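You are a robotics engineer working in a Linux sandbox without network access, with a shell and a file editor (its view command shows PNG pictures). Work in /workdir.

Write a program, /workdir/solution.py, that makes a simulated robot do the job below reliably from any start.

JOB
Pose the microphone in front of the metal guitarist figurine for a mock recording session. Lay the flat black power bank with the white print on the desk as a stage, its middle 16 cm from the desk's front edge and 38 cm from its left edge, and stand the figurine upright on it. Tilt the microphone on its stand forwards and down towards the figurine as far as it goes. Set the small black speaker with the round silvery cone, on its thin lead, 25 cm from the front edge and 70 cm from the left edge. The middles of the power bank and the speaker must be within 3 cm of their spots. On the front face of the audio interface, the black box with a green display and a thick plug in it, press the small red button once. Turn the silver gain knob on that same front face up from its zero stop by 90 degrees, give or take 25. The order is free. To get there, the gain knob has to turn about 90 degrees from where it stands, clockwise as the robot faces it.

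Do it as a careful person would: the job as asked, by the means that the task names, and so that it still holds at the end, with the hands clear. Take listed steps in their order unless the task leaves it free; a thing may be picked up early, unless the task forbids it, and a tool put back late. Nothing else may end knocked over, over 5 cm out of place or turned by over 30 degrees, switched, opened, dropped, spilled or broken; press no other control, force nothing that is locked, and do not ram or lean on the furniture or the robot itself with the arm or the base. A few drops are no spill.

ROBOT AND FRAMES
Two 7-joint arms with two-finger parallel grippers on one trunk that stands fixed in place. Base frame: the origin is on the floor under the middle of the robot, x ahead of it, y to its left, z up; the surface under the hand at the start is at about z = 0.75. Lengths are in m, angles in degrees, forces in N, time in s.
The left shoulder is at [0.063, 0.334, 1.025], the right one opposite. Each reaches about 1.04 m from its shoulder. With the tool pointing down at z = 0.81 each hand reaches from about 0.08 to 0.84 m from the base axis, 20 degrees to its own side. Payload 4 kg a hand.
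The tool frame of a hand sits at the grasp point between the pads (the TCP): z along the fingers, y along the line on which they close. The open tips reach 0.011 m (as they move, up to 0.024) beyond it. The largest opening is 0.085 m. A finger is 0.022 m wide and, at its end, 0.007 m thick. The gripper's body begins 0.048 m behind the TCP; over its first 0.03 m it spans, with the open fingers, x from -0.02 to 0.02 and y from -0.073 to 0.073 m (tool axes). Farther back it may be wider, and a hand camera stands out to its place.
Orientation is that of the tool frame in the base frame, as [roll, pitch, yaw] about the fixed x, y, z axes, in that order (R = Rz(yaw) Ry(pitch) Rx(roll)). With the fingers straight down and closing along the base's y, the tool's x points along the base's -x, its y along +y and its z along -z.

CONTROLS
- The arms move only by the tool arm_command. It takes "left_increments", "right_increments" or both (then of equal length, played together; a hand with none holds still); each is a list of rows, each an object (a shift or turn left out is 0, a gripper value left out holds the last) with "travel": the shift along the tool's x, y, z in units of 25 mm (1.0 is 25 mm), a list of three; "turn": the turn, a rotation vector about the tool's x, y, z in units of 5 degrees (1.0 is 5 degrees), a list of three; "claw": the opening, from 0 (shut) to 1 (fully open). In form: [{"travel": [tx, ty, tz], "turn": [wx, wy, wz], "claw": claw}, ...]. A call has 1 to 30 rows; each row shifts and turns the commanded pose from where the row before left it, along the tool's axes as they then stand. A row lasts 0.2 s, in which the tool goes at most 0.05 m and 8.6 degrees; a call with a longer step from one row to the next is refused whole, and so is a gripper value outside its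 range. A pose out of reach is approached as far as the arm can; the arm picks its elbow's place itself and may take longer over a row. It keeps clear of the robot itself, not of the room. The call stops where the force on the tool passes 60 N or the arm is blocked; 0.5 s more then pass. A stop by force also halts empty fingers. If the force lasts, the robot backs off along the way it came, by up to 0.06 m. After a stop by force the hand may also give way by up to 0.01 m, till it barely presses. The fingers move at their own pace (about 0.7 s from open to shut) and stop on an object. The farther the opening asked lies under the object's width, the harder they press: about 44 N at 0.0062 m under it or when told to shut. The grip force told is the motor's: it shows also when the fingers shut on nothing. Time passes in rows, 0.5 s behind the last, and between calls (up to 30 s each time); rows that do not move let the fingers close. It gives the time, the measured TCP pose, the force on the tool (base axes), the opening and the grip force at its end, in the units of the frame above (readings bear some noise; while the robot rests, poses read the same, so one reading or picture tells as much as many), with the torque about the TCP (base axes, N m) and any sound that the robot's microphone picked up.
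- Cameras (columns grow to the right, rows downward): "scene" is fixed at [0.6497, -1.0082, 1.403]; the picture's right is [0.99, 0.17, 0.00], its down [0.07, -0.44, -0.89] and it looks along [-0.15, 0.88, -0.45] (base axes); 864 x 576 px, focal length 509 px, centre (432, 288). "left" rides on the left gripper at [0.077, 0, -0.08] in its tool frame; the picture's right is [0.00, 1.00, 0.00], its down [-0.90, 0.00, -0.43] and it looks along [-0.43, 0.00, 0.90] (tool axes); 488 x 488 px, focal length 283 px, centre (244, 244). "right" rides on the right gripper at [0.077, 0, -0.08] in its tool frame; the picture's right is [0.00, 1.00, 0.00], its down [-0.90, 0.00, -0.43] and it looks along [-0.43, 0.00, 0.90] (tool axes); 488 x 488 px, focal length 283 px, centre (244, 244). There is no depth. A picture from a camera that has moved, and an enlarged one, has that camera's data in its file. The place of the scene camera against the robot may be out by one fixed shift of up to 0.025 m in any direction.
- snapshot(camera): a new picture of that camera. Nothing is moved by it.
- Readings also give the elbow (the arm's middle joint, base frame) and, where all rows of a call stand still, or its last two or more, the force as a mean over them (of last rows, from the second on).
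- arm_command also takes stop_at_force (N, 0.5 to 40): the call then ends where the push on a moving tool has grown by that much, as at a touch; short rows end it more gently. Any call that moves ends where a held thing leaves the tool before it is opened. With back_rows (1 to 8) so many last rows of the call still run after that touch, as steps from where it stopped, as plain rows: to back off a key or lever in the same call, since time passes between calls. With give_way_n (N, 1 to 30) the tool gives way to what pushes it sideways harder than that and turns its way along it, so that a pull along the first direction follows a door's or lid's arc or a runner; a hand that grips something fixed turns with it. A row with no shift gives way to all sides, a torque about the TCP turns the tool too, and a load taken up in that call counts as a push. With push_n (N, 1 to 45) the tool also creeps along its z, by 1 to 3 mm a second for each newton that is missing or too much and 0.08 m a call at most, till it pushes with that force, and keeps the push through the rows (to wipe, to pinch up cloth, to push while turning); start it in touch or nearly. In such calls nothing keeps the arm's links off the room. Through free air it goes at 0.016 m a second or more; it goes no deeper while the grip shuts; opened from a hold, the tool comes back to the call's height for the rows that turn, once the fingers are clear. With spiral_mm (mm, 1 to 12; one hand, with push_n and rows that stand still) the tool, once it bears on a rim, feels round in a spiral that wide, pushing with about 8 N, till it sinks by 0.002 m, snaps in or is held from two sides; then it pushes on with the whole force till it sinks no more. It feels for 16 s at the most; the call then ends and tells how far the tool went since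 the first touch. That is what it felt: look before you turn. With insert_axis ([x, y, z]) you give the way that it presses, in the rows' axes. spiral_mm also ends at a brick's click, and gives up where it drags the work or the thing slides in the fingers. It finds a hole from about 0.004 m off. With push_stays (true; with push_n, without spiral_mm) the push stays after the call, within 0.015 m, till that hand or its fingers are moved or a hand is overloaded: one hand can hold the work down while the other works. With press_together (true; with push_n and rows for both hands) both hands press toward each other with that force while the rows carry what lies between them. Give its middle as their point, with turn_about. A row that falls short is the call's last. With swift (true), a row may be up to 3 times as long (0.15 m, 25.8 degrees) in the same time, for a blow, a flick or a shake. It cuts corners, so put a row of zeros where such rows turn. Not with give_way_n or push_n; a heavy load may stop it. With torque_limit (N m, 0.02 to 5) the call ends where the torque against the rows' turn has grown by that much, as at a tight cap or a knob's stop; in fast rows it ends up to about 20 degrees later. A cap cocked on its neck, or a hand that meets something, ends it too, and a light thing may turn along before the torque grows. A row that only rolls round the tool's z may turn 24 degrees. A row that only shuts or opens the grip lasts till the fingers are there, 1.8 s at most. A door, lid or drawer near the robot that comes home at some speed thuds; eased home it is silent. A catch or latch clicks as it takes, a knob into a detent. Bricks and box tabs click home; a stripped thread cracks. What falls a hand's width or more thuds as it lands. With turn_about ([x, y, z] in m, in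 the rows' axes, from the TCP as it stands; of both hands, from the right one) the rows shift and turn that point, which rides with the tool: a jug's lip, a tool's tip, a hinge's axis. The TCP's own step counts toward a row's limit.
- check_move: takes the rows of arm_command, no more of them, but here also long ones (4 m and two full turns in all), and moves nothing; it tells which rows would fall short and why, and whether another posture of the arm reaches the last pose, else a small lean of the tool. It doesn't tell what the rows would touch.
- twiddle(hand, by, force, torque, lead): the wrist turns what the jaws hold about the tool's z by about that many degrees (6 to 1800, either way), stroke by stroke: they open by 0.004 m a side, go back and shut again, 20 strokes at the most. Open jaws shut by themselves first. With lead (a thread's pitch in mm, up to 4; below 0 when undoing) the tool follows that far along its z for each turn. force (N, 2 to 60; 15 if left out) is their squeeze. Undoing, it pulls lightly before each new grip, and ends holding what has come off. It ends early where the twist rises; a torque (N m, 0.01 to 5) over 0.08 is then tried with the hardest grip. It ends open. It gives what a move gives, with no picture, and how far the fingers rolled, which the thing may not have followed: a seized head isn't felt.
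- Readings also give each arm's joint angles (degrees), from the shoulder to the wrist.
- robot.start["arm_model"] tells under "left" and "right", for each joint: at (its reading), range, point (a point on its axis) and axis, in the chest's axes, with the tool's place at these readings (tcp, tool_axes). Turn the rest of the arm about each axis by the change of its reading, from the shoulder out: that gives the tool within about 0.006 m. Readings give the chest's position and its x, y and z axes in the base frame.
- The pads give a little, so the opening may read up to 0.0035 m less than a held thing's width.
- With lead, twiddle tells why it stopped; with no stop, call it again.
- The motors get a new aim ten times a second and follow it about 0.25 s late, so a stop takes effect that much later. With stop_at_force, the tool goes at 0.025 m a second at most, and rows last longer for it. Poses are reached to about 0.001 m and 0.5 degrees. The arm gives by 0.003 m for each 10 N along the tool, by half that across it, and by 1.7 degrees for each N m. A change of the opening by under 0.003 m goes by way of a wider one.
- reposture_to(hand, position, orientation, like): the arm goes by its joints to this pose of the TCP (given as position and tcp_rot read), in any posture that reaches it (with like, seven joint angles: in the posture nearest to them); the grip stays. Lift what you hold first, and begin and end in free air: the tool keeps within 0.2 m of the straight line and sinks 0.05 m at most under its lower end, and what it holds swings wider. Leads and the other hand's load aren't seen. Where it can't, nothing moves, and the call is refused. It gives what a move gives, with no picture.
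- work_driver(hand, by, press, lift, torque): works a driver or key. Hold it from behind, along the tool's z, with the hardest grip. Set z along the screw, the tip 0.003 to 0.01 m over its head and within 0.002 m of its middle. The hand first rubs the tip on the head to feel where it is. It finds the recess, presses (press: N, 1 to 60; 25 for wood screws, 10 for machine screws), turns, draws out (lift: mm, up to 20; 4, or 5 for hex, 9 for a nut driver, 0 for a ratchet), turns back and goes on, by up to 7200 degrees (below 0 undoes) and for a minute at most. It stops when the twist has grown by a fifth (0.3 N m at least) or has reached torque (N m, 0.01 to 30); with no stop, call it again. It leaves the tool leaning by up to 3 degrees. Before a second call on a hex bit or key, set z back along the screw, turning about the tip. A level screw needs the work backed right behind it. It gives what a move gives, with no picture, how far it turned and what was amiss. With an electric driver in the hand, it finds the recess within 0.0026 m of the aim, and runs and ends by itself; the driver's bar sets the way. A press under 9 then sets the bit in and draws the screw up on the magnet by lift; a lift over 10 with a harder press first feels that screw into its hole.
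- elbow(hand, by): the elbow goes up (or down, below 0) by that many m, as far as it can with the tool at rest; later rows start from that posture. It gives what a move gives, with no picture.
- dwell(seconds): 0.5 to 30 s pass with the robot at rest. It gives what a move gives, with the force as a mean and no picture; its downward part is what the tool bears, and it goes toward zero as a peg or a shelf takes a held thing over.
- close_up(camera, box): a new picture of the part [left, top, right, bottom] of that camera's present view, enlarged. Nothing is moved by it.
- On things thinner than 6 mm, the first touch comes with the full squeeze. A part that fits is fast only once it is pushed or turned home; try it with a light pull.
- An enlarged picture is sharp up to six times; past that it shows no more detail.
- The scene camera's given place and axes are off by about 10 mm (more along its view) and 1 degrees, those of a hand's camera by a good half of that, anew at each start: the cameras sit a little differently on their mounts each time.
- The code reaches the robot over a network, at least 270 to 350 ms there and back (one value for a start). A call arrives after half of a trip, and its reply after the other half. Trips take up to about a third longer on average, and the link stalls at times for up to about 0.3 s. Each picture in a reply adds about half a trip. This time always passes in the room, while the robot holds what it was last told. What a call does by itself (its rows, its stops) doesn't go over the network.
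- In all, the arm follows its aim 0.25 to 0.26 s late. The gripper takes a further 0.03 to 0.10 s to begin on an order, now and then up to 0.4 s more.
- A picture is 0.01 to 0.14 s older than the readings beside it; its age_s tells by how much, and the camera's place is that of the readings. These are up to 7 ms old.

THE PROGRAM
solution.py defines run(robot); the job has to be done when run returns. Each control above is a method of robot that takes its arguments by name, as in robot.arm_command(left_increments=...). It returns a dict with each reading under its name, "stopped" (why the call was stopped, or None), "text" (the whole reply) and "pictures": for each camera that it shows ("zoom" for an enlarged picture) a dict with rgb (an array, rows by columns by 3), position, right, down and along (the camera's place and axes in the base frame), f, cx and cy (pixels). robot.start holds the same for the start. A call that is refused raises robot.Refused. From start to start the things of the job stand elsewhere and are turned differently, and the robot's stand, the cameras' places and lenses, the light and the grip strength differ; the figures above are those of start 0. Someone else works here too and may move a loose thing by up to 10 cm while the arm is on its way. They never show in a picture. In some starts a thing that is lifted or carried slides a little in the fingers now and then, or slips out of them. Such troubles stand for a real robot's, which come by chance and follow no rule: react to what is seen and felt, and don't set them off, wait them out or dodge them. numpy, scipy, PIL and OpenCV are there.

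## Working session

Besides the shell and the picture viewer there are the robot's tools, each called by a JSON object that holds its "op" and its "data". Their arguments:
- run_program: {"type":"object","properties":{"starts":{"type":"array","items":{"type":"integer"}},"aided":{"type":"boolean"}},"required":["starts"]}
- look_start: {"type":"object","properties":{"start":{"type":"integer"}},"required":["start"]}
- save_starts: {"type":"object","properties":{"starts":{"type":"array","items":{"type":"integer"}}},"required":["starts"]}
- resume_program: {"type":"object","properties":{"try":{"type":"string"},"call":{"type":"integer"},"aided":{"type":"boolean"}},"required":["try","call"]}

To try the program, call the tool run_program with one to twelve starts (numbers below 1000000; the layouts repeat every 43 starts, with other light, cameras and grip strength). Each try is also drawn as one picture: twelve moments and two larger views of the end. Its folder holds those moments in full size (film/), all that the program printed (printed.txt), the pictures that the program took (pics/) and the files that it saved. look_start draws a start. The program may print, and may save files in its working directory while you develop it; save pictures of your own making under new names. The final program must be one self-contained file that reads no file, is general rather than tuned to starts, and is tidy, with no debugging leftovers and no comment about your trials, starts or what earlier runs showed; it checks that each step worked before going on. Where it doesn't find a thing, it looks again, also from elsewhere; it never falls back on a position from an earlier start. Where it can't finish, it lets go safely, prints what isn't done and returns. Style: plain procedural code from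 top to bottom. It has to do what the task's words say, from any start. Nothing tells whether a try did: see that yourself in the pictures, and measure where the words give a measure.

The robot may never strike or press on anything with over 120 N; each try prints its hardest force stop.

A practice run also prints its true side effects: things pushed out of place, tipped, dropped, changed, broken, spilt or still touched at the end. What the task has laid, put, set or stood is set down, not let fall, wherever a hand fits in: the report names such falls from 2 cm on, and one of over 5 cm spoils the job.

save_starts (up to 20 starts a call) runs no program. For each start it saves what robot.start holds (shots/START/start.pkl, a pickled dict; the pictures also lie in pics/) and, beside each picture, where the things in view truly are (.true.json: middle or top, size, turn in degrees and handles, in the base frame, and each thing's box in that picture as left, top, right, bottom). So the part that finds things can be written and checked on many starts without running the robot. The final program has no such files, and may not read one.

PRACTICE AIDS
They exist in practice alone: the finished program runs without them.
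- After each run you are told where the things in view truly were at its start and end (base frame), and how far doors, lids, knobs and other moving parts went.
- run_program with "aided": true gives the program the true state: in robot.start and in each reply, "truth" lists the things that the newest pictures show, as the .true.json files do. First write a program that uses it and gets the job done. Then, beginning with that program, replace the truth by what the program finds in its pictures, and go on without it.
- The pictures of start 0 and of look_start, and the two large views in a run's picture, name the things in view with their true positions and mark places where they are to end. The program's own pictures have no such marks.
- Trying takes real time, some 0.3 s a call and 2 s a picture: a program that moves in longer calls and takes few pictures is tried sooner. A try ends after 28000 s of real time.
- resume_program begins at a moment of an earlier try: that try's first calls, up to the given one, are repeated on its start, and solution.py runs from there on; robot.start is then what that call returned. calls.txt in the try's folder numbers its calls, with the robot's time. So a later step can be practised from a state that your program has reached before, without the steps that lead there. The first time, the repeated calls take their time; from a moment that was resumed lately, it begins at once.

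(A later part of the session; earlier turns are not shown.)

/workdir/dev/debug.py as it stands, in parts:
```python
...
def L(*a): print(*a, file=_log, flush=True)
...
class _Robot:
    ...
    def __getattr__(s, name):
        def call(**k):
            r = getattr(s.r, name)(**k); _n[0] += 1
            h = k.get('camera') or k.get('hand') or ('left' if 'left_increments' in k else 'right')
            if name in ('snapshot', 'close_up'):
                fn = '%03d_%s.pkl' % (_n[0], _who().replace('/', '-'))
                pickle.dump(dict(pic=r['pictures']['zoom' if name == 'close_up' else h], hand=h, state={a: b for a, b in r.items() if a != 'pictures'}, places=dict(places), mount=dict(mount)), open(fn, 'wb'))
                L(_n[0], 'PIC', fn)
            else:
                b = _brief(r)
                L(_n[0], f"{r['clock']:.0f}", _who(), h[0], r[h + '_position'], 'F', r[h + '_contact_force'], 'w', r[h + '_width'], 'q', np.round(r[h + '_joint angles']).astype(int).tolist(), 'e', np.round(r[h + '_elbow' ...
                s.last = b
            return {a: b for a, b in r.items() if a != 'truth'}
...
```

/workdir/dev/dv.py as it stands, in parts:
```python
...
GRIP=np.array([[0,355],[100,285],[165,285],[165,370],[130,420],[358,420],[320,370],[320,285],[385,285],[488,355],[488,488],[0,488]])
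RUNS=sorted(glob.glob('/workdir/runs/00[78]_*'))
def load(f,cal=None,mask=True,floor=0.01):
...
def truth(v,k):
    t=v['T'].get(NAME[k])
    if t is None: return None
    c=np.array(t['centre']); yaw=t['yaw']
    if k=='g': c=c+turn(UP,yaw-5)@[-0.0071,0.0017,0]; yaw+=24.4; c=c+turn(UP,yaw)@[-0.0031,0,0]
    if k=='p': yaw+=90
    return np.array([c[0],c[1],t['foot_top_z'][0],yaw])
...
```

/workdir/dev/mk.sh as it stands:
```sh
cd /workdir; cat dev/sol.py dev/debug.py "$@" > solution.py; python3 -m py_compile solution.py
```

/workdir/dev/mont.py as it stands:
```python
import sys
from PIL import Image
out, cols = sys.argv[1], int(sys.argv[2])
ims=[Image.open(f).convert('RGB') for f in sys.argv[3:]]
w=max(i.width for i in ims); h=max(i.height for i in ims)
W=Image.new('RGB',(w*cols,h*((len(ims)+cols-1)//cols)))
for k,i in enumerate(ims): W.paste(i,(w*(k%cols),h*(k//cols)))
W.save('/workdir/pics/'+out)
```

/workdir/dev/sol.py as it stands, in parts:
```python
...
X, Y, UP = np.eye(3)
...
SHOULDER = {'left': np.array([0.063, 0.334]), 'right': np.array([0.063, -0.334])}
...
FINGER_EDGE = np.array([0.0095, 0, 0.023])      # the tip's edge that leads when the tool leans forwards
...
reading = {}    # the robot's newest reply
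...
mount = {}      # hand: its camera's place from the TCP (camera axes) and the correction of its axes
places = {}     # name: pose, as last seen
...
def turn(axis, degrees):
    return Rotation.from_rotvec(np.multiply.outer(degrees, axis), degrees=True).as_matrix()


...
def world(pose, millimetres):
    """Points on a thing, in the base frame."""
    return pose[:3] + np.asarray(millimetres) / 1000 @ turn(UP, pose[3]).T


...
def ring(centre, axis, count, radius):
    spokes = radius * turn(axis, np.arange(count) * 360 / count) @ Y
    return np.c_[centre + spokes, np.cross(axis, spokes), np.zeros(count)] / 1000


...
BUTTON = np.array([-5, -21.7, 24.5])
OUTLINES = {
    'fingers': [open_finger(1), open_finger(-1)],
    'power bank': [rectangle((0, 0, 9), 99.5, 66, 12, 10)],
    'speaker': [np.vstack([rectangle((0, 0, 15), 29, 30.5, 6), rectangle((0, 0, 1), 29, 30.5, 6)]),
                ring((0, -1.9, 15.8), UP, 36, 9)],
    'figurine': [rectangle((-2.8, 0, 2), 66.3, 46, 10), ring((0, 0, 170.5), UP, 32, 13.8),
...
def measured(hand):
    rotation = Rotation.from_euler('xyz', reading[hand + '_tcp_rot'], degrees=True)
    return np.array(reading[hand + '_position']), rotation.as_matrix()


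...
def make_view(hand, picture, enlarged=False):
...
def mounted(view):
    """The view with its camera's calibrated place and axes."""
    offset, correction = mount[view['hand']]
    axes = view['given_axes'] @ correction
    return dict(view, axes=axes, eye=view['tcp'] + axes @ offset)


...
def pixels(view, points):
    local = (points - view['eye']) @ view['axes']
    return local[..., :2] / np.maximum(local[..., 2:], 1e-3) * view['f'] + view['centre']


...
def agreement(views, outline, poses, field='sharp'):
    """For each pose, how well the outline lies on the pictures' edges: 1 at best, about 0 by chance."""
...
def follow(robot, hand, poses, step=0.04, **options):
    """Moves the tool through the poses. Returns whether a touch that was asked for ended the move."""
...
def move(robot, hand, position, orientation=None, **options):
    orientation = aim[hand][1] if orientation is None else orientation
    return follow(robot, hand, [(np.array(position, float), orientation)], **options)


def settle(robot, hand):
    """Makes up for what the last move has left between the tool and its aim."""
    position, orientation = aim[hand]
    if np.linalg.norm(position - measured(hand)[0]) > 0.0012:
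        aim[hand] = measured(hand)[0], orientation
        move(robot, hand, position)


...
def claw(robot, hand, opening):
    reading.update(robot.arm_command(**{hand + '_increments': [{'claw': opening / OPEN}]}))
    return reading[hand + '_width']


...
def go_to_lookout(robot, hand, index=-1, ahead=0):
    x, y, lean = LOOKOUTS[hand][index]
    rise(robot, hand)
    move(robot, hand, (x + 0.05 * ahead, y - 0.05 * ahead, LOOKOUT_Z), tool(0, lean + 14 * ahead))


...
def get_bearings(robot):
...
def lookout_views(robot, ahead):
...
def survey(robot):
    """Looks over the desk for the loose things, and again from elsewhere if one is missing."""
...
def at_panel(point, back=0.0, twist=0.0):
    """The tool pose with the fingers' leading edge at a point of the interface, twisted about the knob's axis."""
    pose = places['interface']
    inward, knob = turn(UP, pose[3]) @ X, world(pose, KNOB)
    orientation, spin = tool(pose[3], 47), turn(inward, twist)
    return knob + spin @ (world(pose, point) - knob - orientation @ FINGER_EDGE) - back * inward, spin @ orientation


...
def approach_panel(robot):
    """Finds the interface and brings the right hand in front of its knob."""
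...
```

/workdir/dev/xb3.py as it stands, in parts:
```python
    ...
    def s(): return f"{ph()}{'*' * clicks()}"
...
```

```bash
cd /workdir; cat runs/013_start5/log.txt
```

```text
{} 0.0 0.0 0.3 1.0 1.7 2.0* 2.9 still 2.9 wiggle 2.4 1.9 2.2 | out 0 [ 1.8  2.2 -0.9] [0.898, -0.102, 0.774]
{} 0.0 0.2 0.7 1.4 2.3* still 2.2 wiggle 1.7 2.2 1.8 | out 0 [0.3 0.7 1. ] [0.898, -0.102, 0.774]
{'y': -3.5} 0.0 0.0 0.3 0.8 1.6 2.2* still 2.1 wiggle 2.2 1.9 2.1 | out 0 [ 1.7 -4.5  1.1] [0.898, -0.102, 0.774]
{'y': -3.5} 0.0 0.0 0.0 1.0 1.2 1.8 1.8* 2.8 still 2.7 wiggle 2.6 2.4 2.4 | out 0 [ 2.3 -3.7 -1.4] [0.899, -0.103, 0.774]
{'z': -2} 0.0 0.0 0.0 0.2 1.1 1.3 1.8 2.0* 2.9 still 2.8 wiggle 3.0 2.7 2.4 | out 0 [ 2.   0.9 -3.8] [0.9, -0.103, 0.774]
{'z': -2} 0.0 0.0 0.5 0.5 1.6 2.0* 2.8 still 2.8 wiggle 2.1 2.7 1.7 | out 0 [ 1.2  1.2 -3.3] [0.901, -0.103, 0.774]
{'z': 2} 0.0 0.0 0.0 0.6 1.3 1.5 2.0* 2.7 still 2.7 wiggle 2.2* 2.4 1.4 | out 0 [2.2 0.4 4.5] [0.901, -0.103, 0.774]
{'z': 2} 0.0 0.1 0.2 1.3 1.2 2.0* 2.3 still 2.5 wiggle 2.3 2.0 2.5 | out 0 [1.7 0.6 2.2] [0.901, -0.103, 0.774]
{'y': -6, 'yaw': -6} 0.4 0.6 1.2 1.4 2.1* 2.7 still 2.7 wiggle 3.0 2.4 2.7 | out 0 [ 2.9 -5.2 -2.2] [0.902, -0.103, 0.774]
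{'y': -6, 'yaw': -6} 0.0 0.0 0.5 1.1 1.7 2.5* still 2.4 wiggle 2.3 2.6 3.0 | out 0 [ 2.6 -6.1 -0.3] [0.902, -0.103, 0.774]
poke 2.0 1 0 1 1 1 0 1 1 [0.902, -0.103, 0.774]
poke 3.5 2 1 2 1 2 1 1 2 [0.917, -0.103, 0.774]
```

```bash
cd /workdir; cat > dev/dv3.py <<'EOF'
import pickle,glob,sys,time,re
sys.path.insert(0,'/workdir/dev')
import sol
from sol import *
from dv import crop,sheet,truth
np.set_printoptions(suppress=True,linewidth=220,precision=3)
KEY={'p':'power bank','g':'figurine','s':'speaker'}
def load(f,mnt=None):
    d=pickle.load(open(f,'rb')); reading.update(d['state'])
    v=make_view(d['hand'],d['pic'],d['pic']['f']>320)
    v['T']={t['name']:t for t in d['state'].get('truth',[])}; v['n']=f.split('/')[-1][:-4]; v['places']=d.get('places')
    mount.update(mnt or d['mount'])
    return mounted(v)
def parts(V,name,p): return np.array([agreement(V,q,p)[0] for q in OUTLINES[name]])
def surveys(run):
    F=sorted(glob.glob(run+'/*survey-lookout_views.pkl')); out=[]; i=0
    n=[int(f.split('/')[-1][:3]) for f in F]
    H=[pickle.load(open(f,'rb'))['hand'][0] for f in F]
    while i+3<len(F):
        if H[i:i+4]==list('llrr'): out.append(F[i:i+4]); i+=4
        else: i+=1
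    return out
def alltruth(V):
    T={}; [T.update(v['T']) for v in V]; return {'T':T}
EOF
cat > dev/h4.py <<'EOF'
from dv3 import *
rows=[]
for r in ('009_start1','009_start11'):
    S=surveys('/workdir/runs/'+r)
    for F in (S[0],S[-1]):
        V=[load(f) for f in F]; places.update(V[0]['places'])
        if F is S[0] and r=='009_start1': cv2.imwrite('/workdir/pics/b.png',np.vstack([np.hstack([v['rgb'][...,::-1] for v in V]),np.hstack([np.uint8(np.hypot(v['soft'][...,0],v['soft'][...,1])*255)[...,None].repeat(3,2) for v in V])]))
        U,W=np.meshgrid(np.arange(.6,0,-.005),np.arange(.05,1.2,.005),indexing='ij')
        P=world(places['desk'],np.stack([U,-W,0*U],-1).reshape(-1,3)*1000)
        row=[]
        for k,rad in (('p',72),('g',52),('s',32)):
            def clutter(P):
                pts=P[:,None,:3]+ring((0,0,0),UP,24,rad)[:,:3]
                E=np.concatenate([cv2.remap(v['soft'],np.float32(pixels(v,pts)),None,cv2.INTER_LINEAR) for v in V],1)
                return (np.hypot(E[...,0],E[...,1]).sum(1)+1)/(E[...,2].sum(1)+1)
            C=clutter(P).reshape(U.shape); print(r,k,clutter(truth(alltruth(V),k)[None]))
            im=cv2.applyColorMap(np.uint8(np.clip(C,0,1)*255),cv2.COLORMAP_JET); im[(C>.38)&(C<.4)]=0
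            row.append(cv2.resize(im,None,fx=2,fy=2))
        rows.append(np.hstack(row))
cv2.imwrite('/workdir/pics/a.png',np.vstack(rows))
EOF
python3 dev/h4.py
```

```text
Traceback (most recent call last):
  File "/workdir/dev/h4.py", line 6, in <module>
    V=[load(f) for f in F]; places.update(V[0]['places'])
       ~~~~^^^
  File "/workdir/dev/dv3.py", line 10, in load
    v=make_view(d['hand'],d['pic'],d['pic']['f']>320)
  File "/workdir/dev/sol.py", line 171, in make_view
    tcp, orientation = measured(hand)
                       ~~~~~~~~^^^^^^
  File "/workdir/dev/sol.py", line 148, in measured
    rotation = Rotation.from_euler('xyz', reading[hand + '_tcp_rot'], degrees=True)
                                          ~~~~~~~^^^^^^^^^^^^^^^^^^^
KeyError: 'left_tcp_rot'
```

View /workdir/pics/b.png

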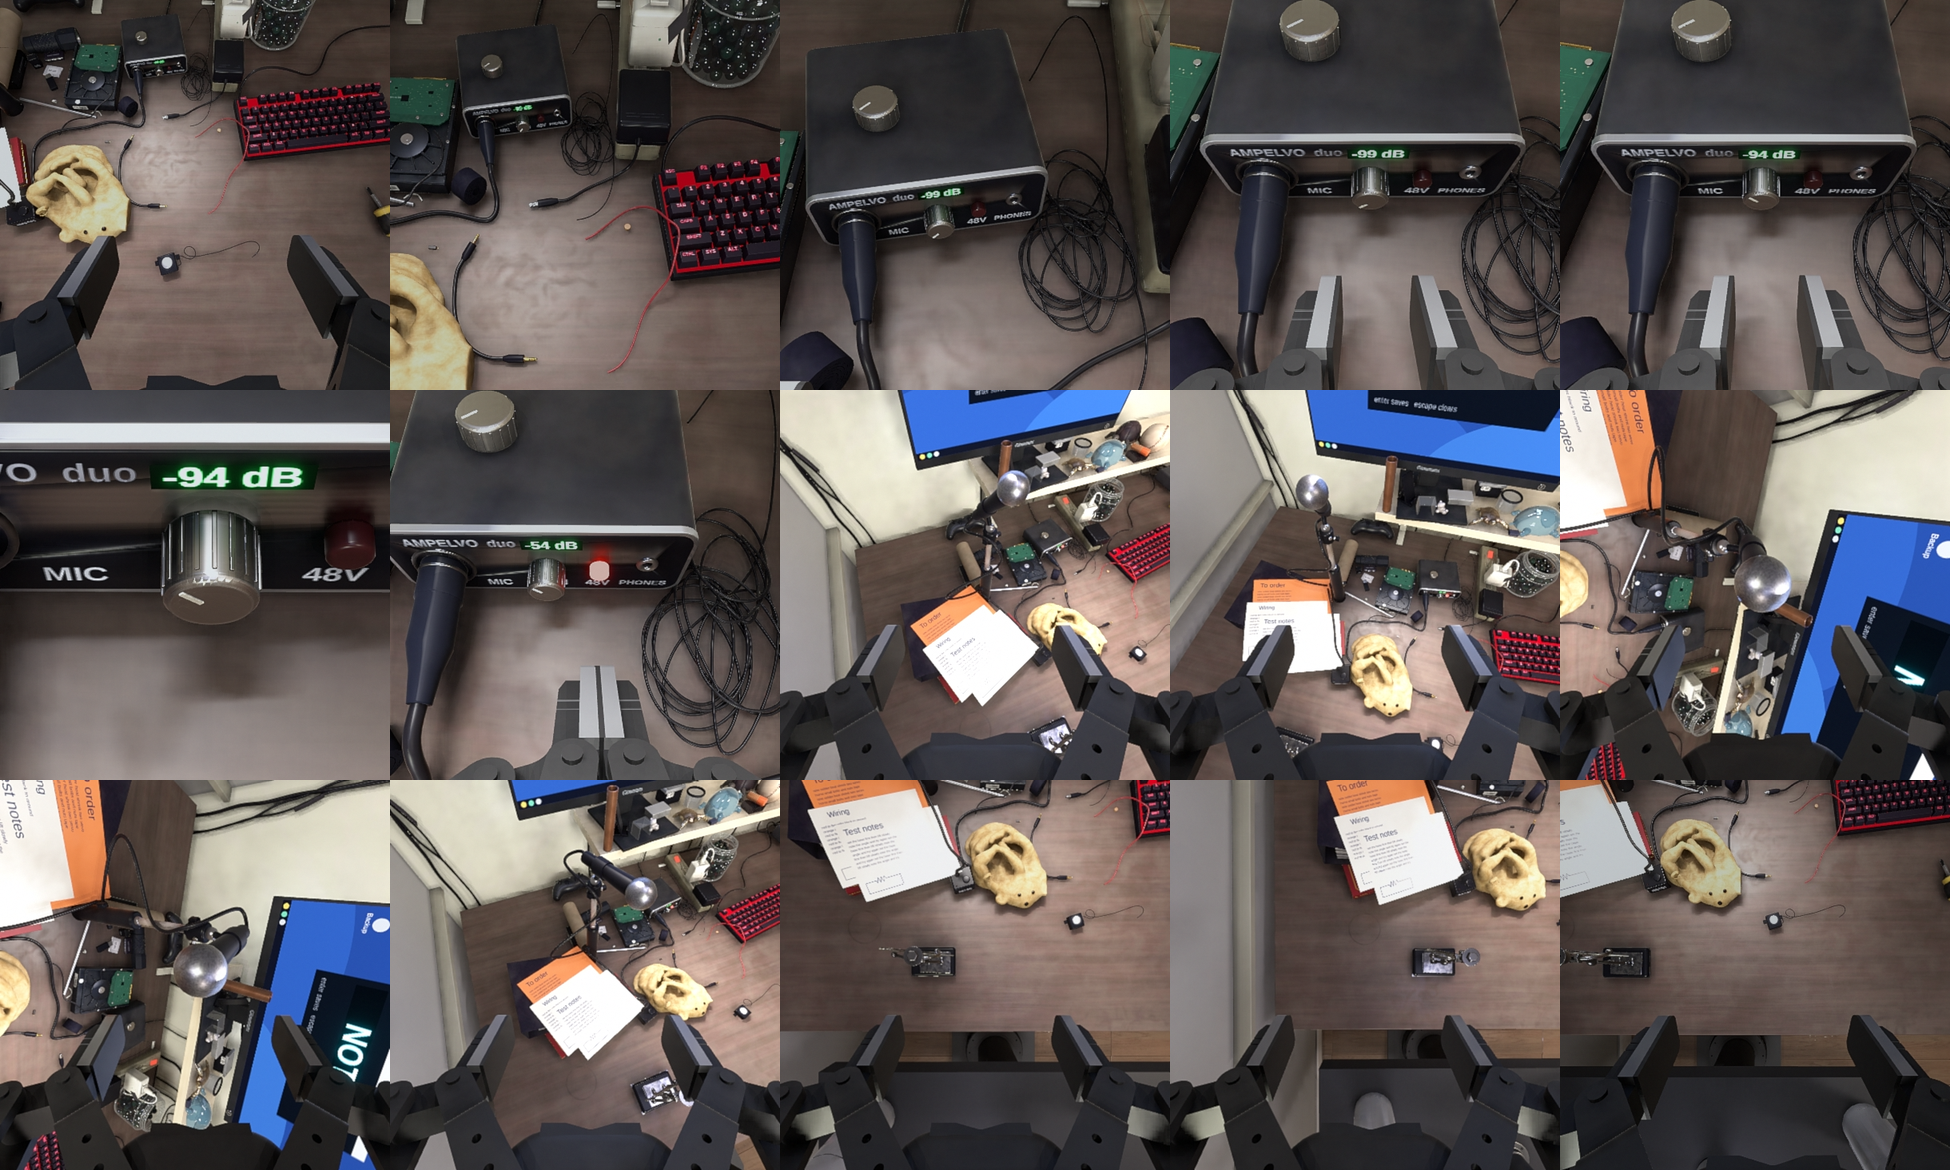

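View /workdir/pics/a.png

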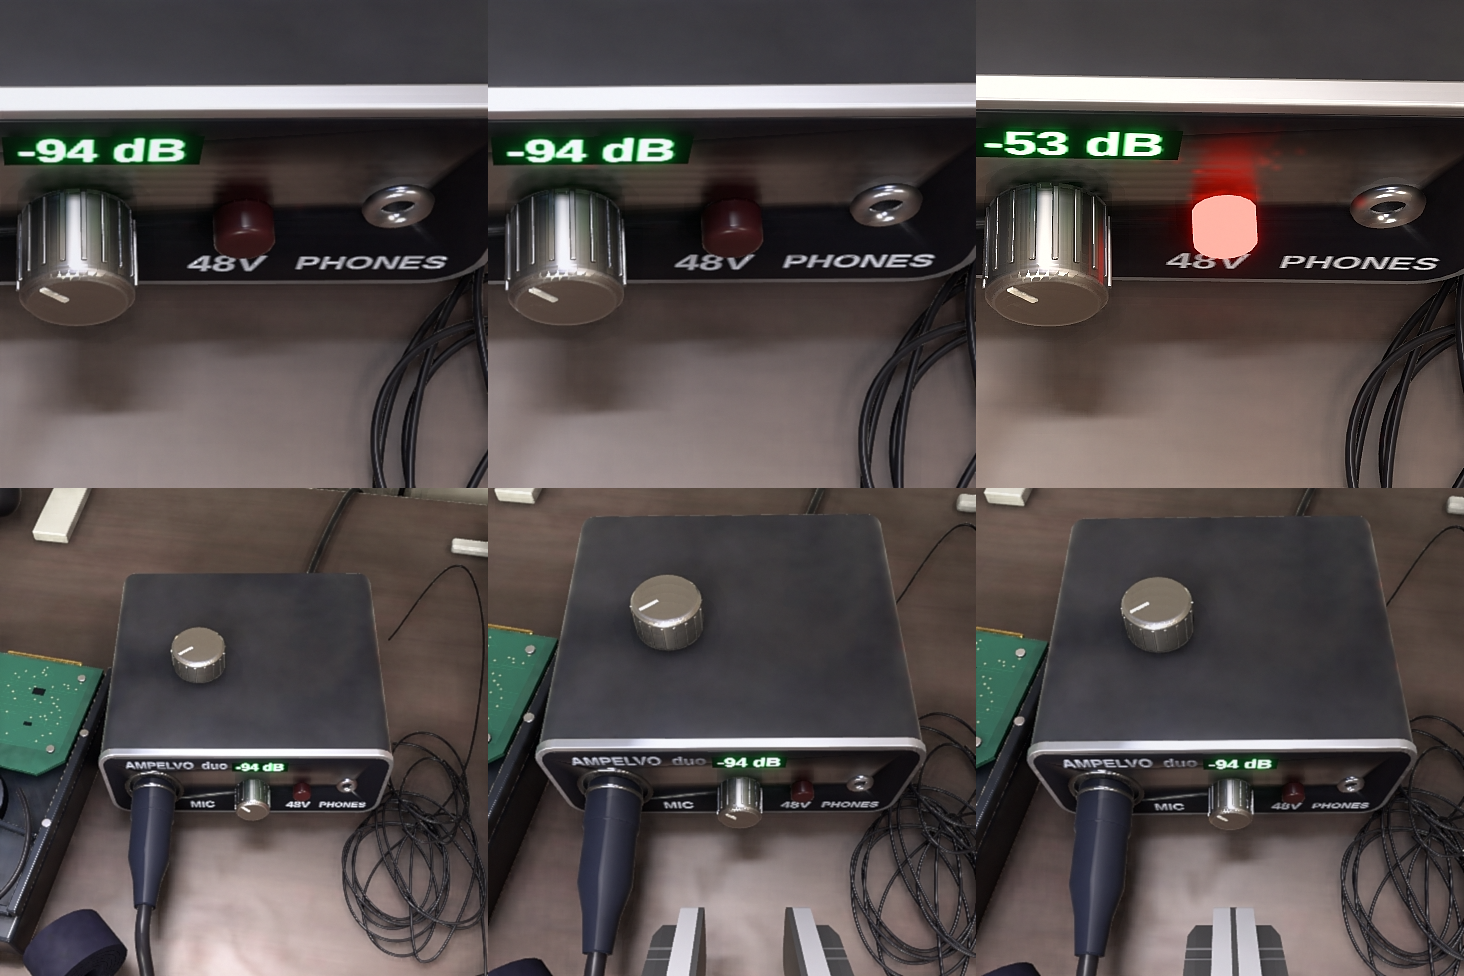

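```bash
cd /workdir; python3 - <<'EOF'
import pickle,glob,re
for r in glob.glob('runs/009_*'):
    pos={}
    for l in open(r+'/log.txt'):
        m=re.match(r'\d+ \d+ \S+ ([lr]) (\[.*?\])',l)
        if m: pos[m[1]]=eval(m[2])
        m=re.match(r'\d+ PIC (\S+)',l)
        if m:
            f=r+'/'+m[1]; d=pickle.load(open(f,'rb')); h=d['hand']; keys=list(d['state']); txt=d['state']['text']
            d['state'][h+'_position']=pos[h[0]]; d['state'][h+'_tcp_rot']=[0,0,0]; pickle.dump(d,open(f,'wb'))
print(keys,txt,[k for k in d['pic']]); print(list(pickle.load(open(r+'/000_startleft.pkl','rb'))['state']))
EOF
sed -i "s/state={a: b for a, b in r.items() if a != 'pictures'}, places/state={a: b for a, b in {**reading, **r}.items() if a != 'pictures'}, places/" dev/debug.py; python3 dev/h4.py && python3 dev/mont.py c.png 1 pics/b.png pics/a.png
```

```text
['stopped', 'text', 'taken', 'truth'] taken ['position', 'right', 'down', 'along', 'f', 'cx', 'cy', 'age_s', 'rgb']
['stopped', 'text', 'clock', 'left_position', 'left_tcp_rot', 'left_contact_force', 'left_ft_torque', 'left_width', 'left_grip_force', 'left_joint angles', 'left_elbow', 'right_position', 'right_tcp_rot', 'right_contact_force', 'right_ft_torque', 'right_width', 'right_grip_force', 'right_joint angles', 'right_elbow', 'chest position', 'chest axes', 'truth', 'arm_model']
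009_start1 p [0.277]
009_start1 g [0.196]
009_start1 s [0.329]
009_start1 p [0.306]
009_start1 g [0.542]
009_start1 s [0.402]
009_start11 p [0.3]
009_start11 g [0.239]
009_start11 s [0.376]
009_start11 p [0.288]
009_start11 g [0.538]
009_start11 s [0.405]
```

View /workdir/pics/c.png

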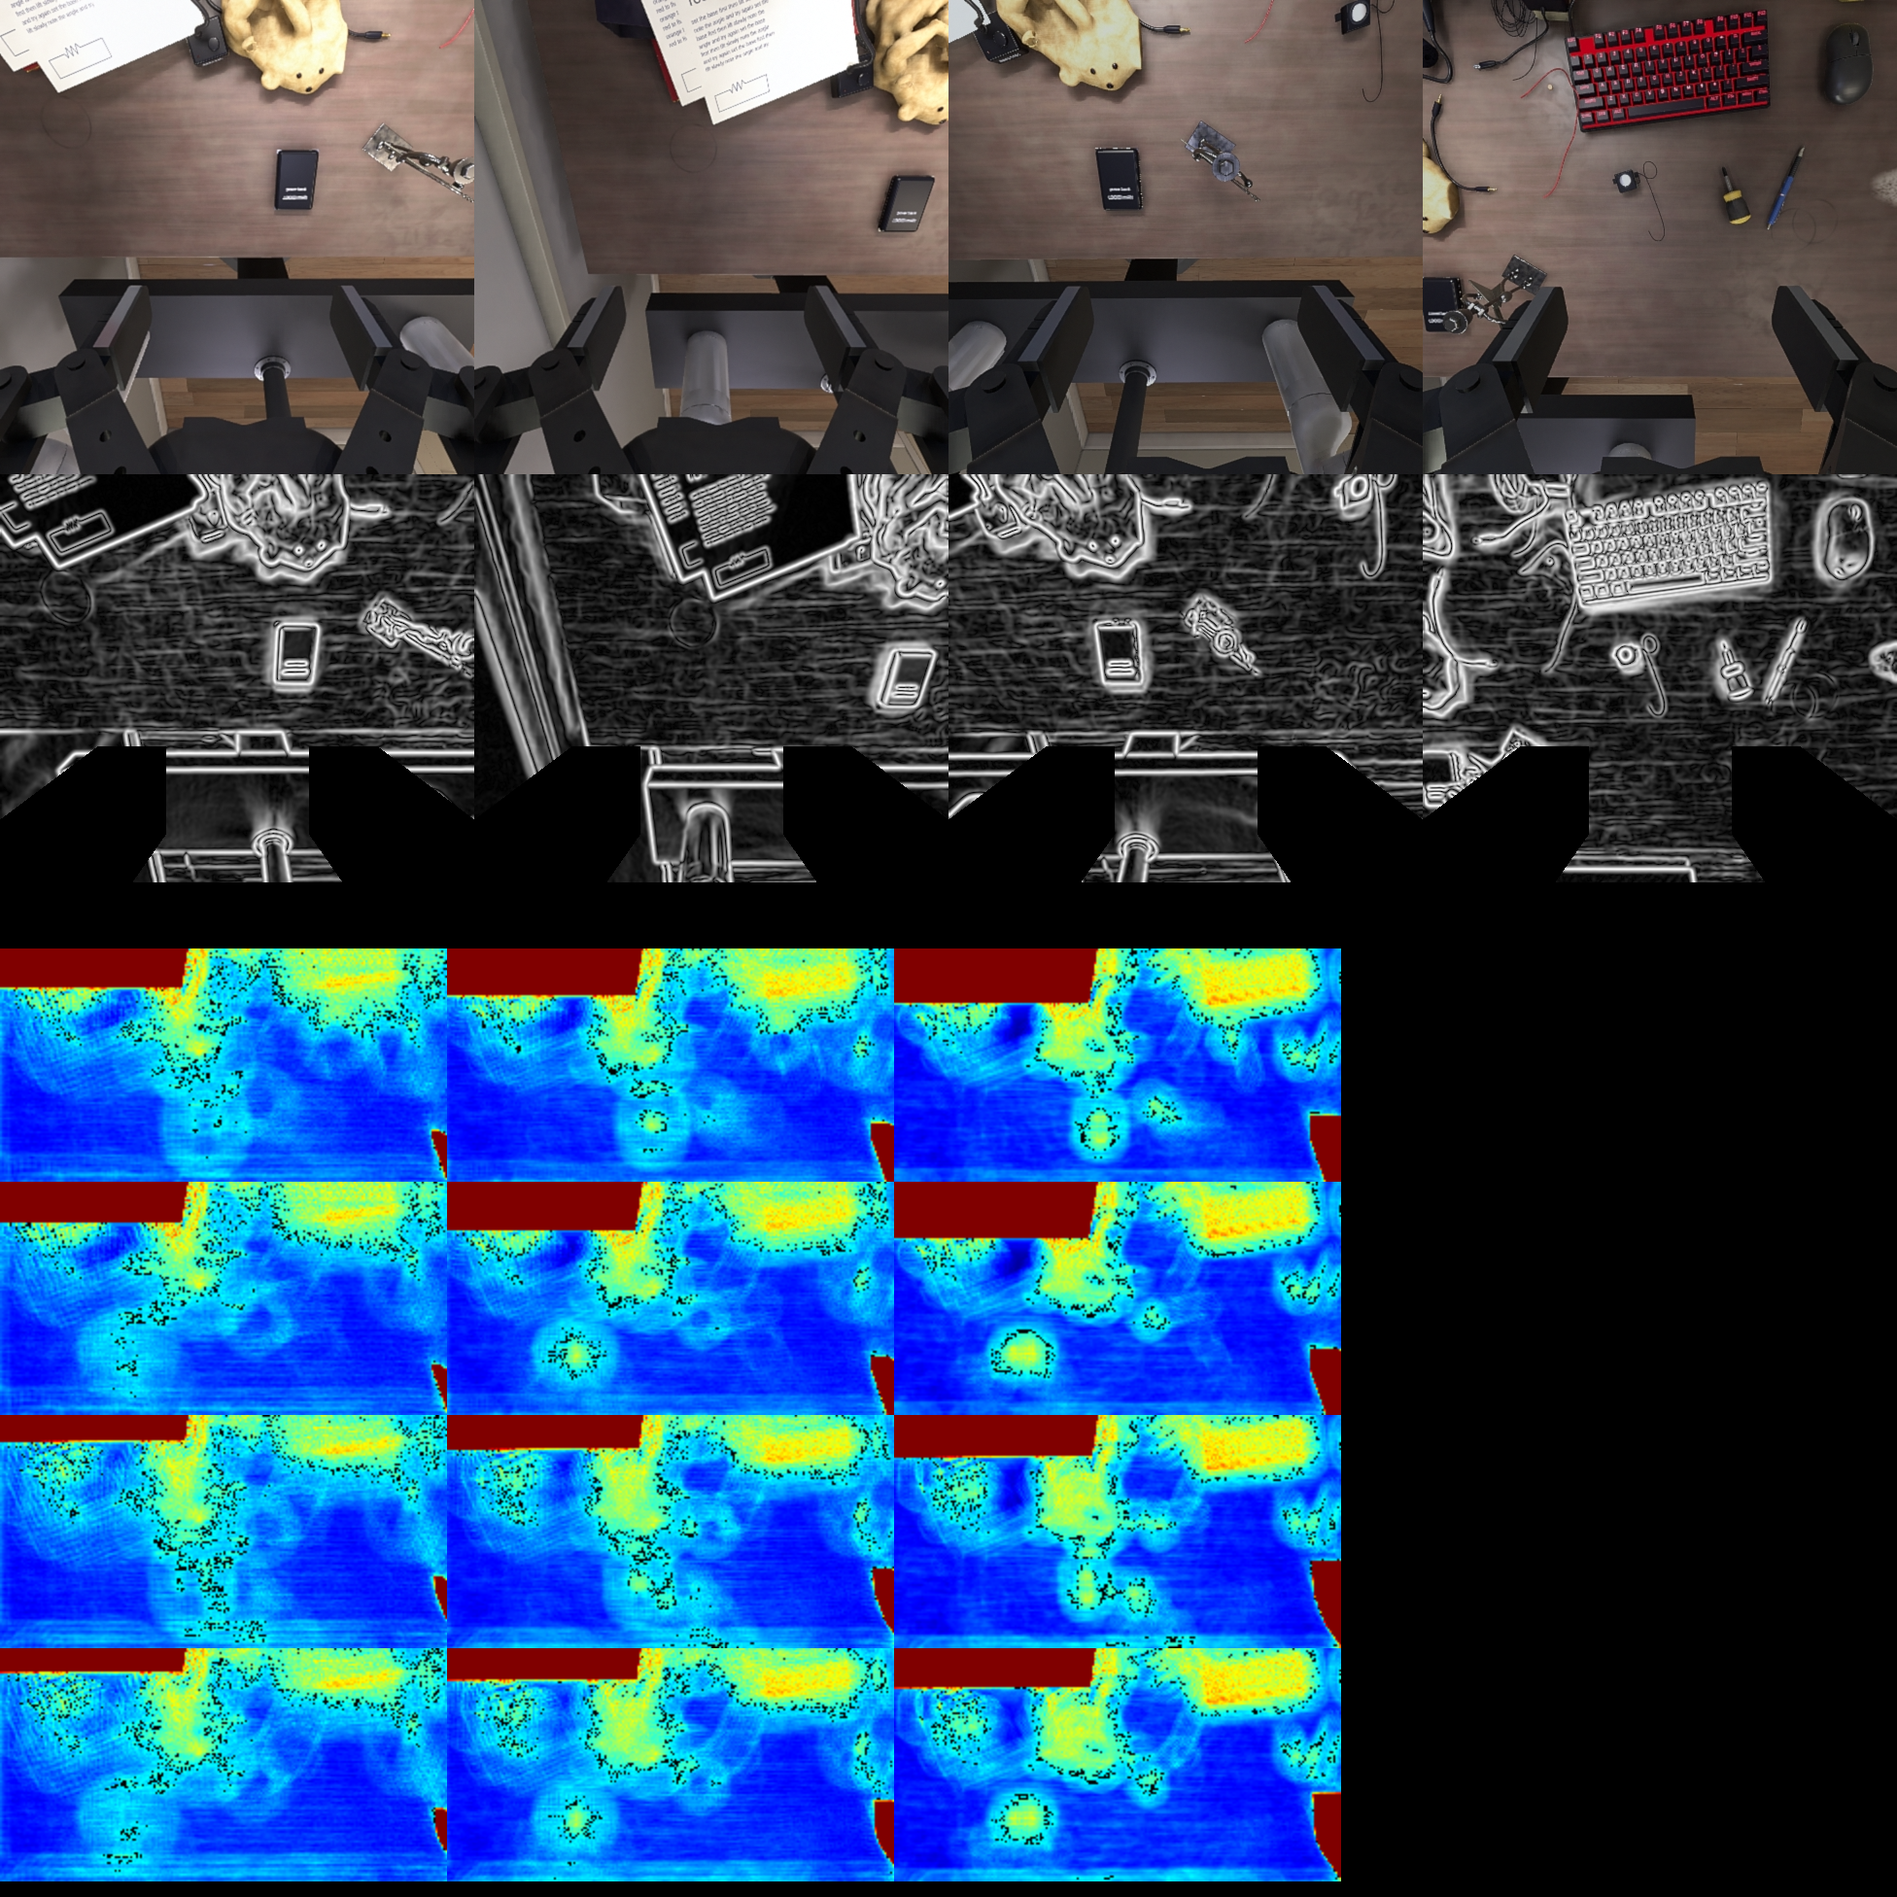

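```bash
cd /workdir; cat > dev/xb4.py <<'EOF'

def run(robot):
    for h in SHOULDER:
        pickle.dump(dict(pic=robot.start['pictures'][h], hand=h, state={a: b for a, b in robot.start.items() if a != 'pictures'}), open('000_start%s.pkl' % h, 'wb'))
    R = _Robot(robot); reading.update(robot.start)
    get_bearings(R); survey(R); lookout_views(R, 1); go_to_lookout(R, 'left'); approach_panel(R); claw(robot, 'right', 0)
    a = turn(UP, 9.1)
    def T(n): return [t for t in reading['truth'] if t['name'].startswith(n)][0]
    def edge():
        p, R = measured('right'); return (((p + R @ FINGER_EDGE) - world(places['interface'], BUTTON)) @ a * 1000).round(1)
    def P(d): return at_panel(BUTTON + (d, 0, -0.7))
    def clicks(): return reading['text'].count('click')
    def ph(): return abs(round(T('phantom')['now'] * 1000, 1))
    first = -2.0; tap = 0
    for rep in range(20):
        move(robot, 'right', *P(-5), step=0.01); settle(robot, 'right'); out = []
        for d in np.arange(first + 0.1 * (rep % 8), 9, 0.8):
            move(robot, 'right', *P(d)); out.append(f"{ph()}{'*' * clicks()}"); c = clicks()
            if c: break
        first = d - 3.6; e = edge()
        move(robot, 'right', *P(-10), step=0.01)
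        L('STEPS', c + clicks(), *out, e, T('gain')['pivot'])
        move(robot, 'right', *P(-5), step=0.01); settle(robot, 'right')
        for k, d in enumerate(np.arange(tap, 9, 0.5)):
            follow(robot, 'right', [P(d - 2.5), P(d), P(d), P(-5)], step=0.02)
            if clicks(): break
        tap = d - 1.25
        L('TAPS', clicks(), k, d, T('gain')['pivot'])
EOF
sh dev/mk.sh dev/xb4.py
```

```text
(no output)
```

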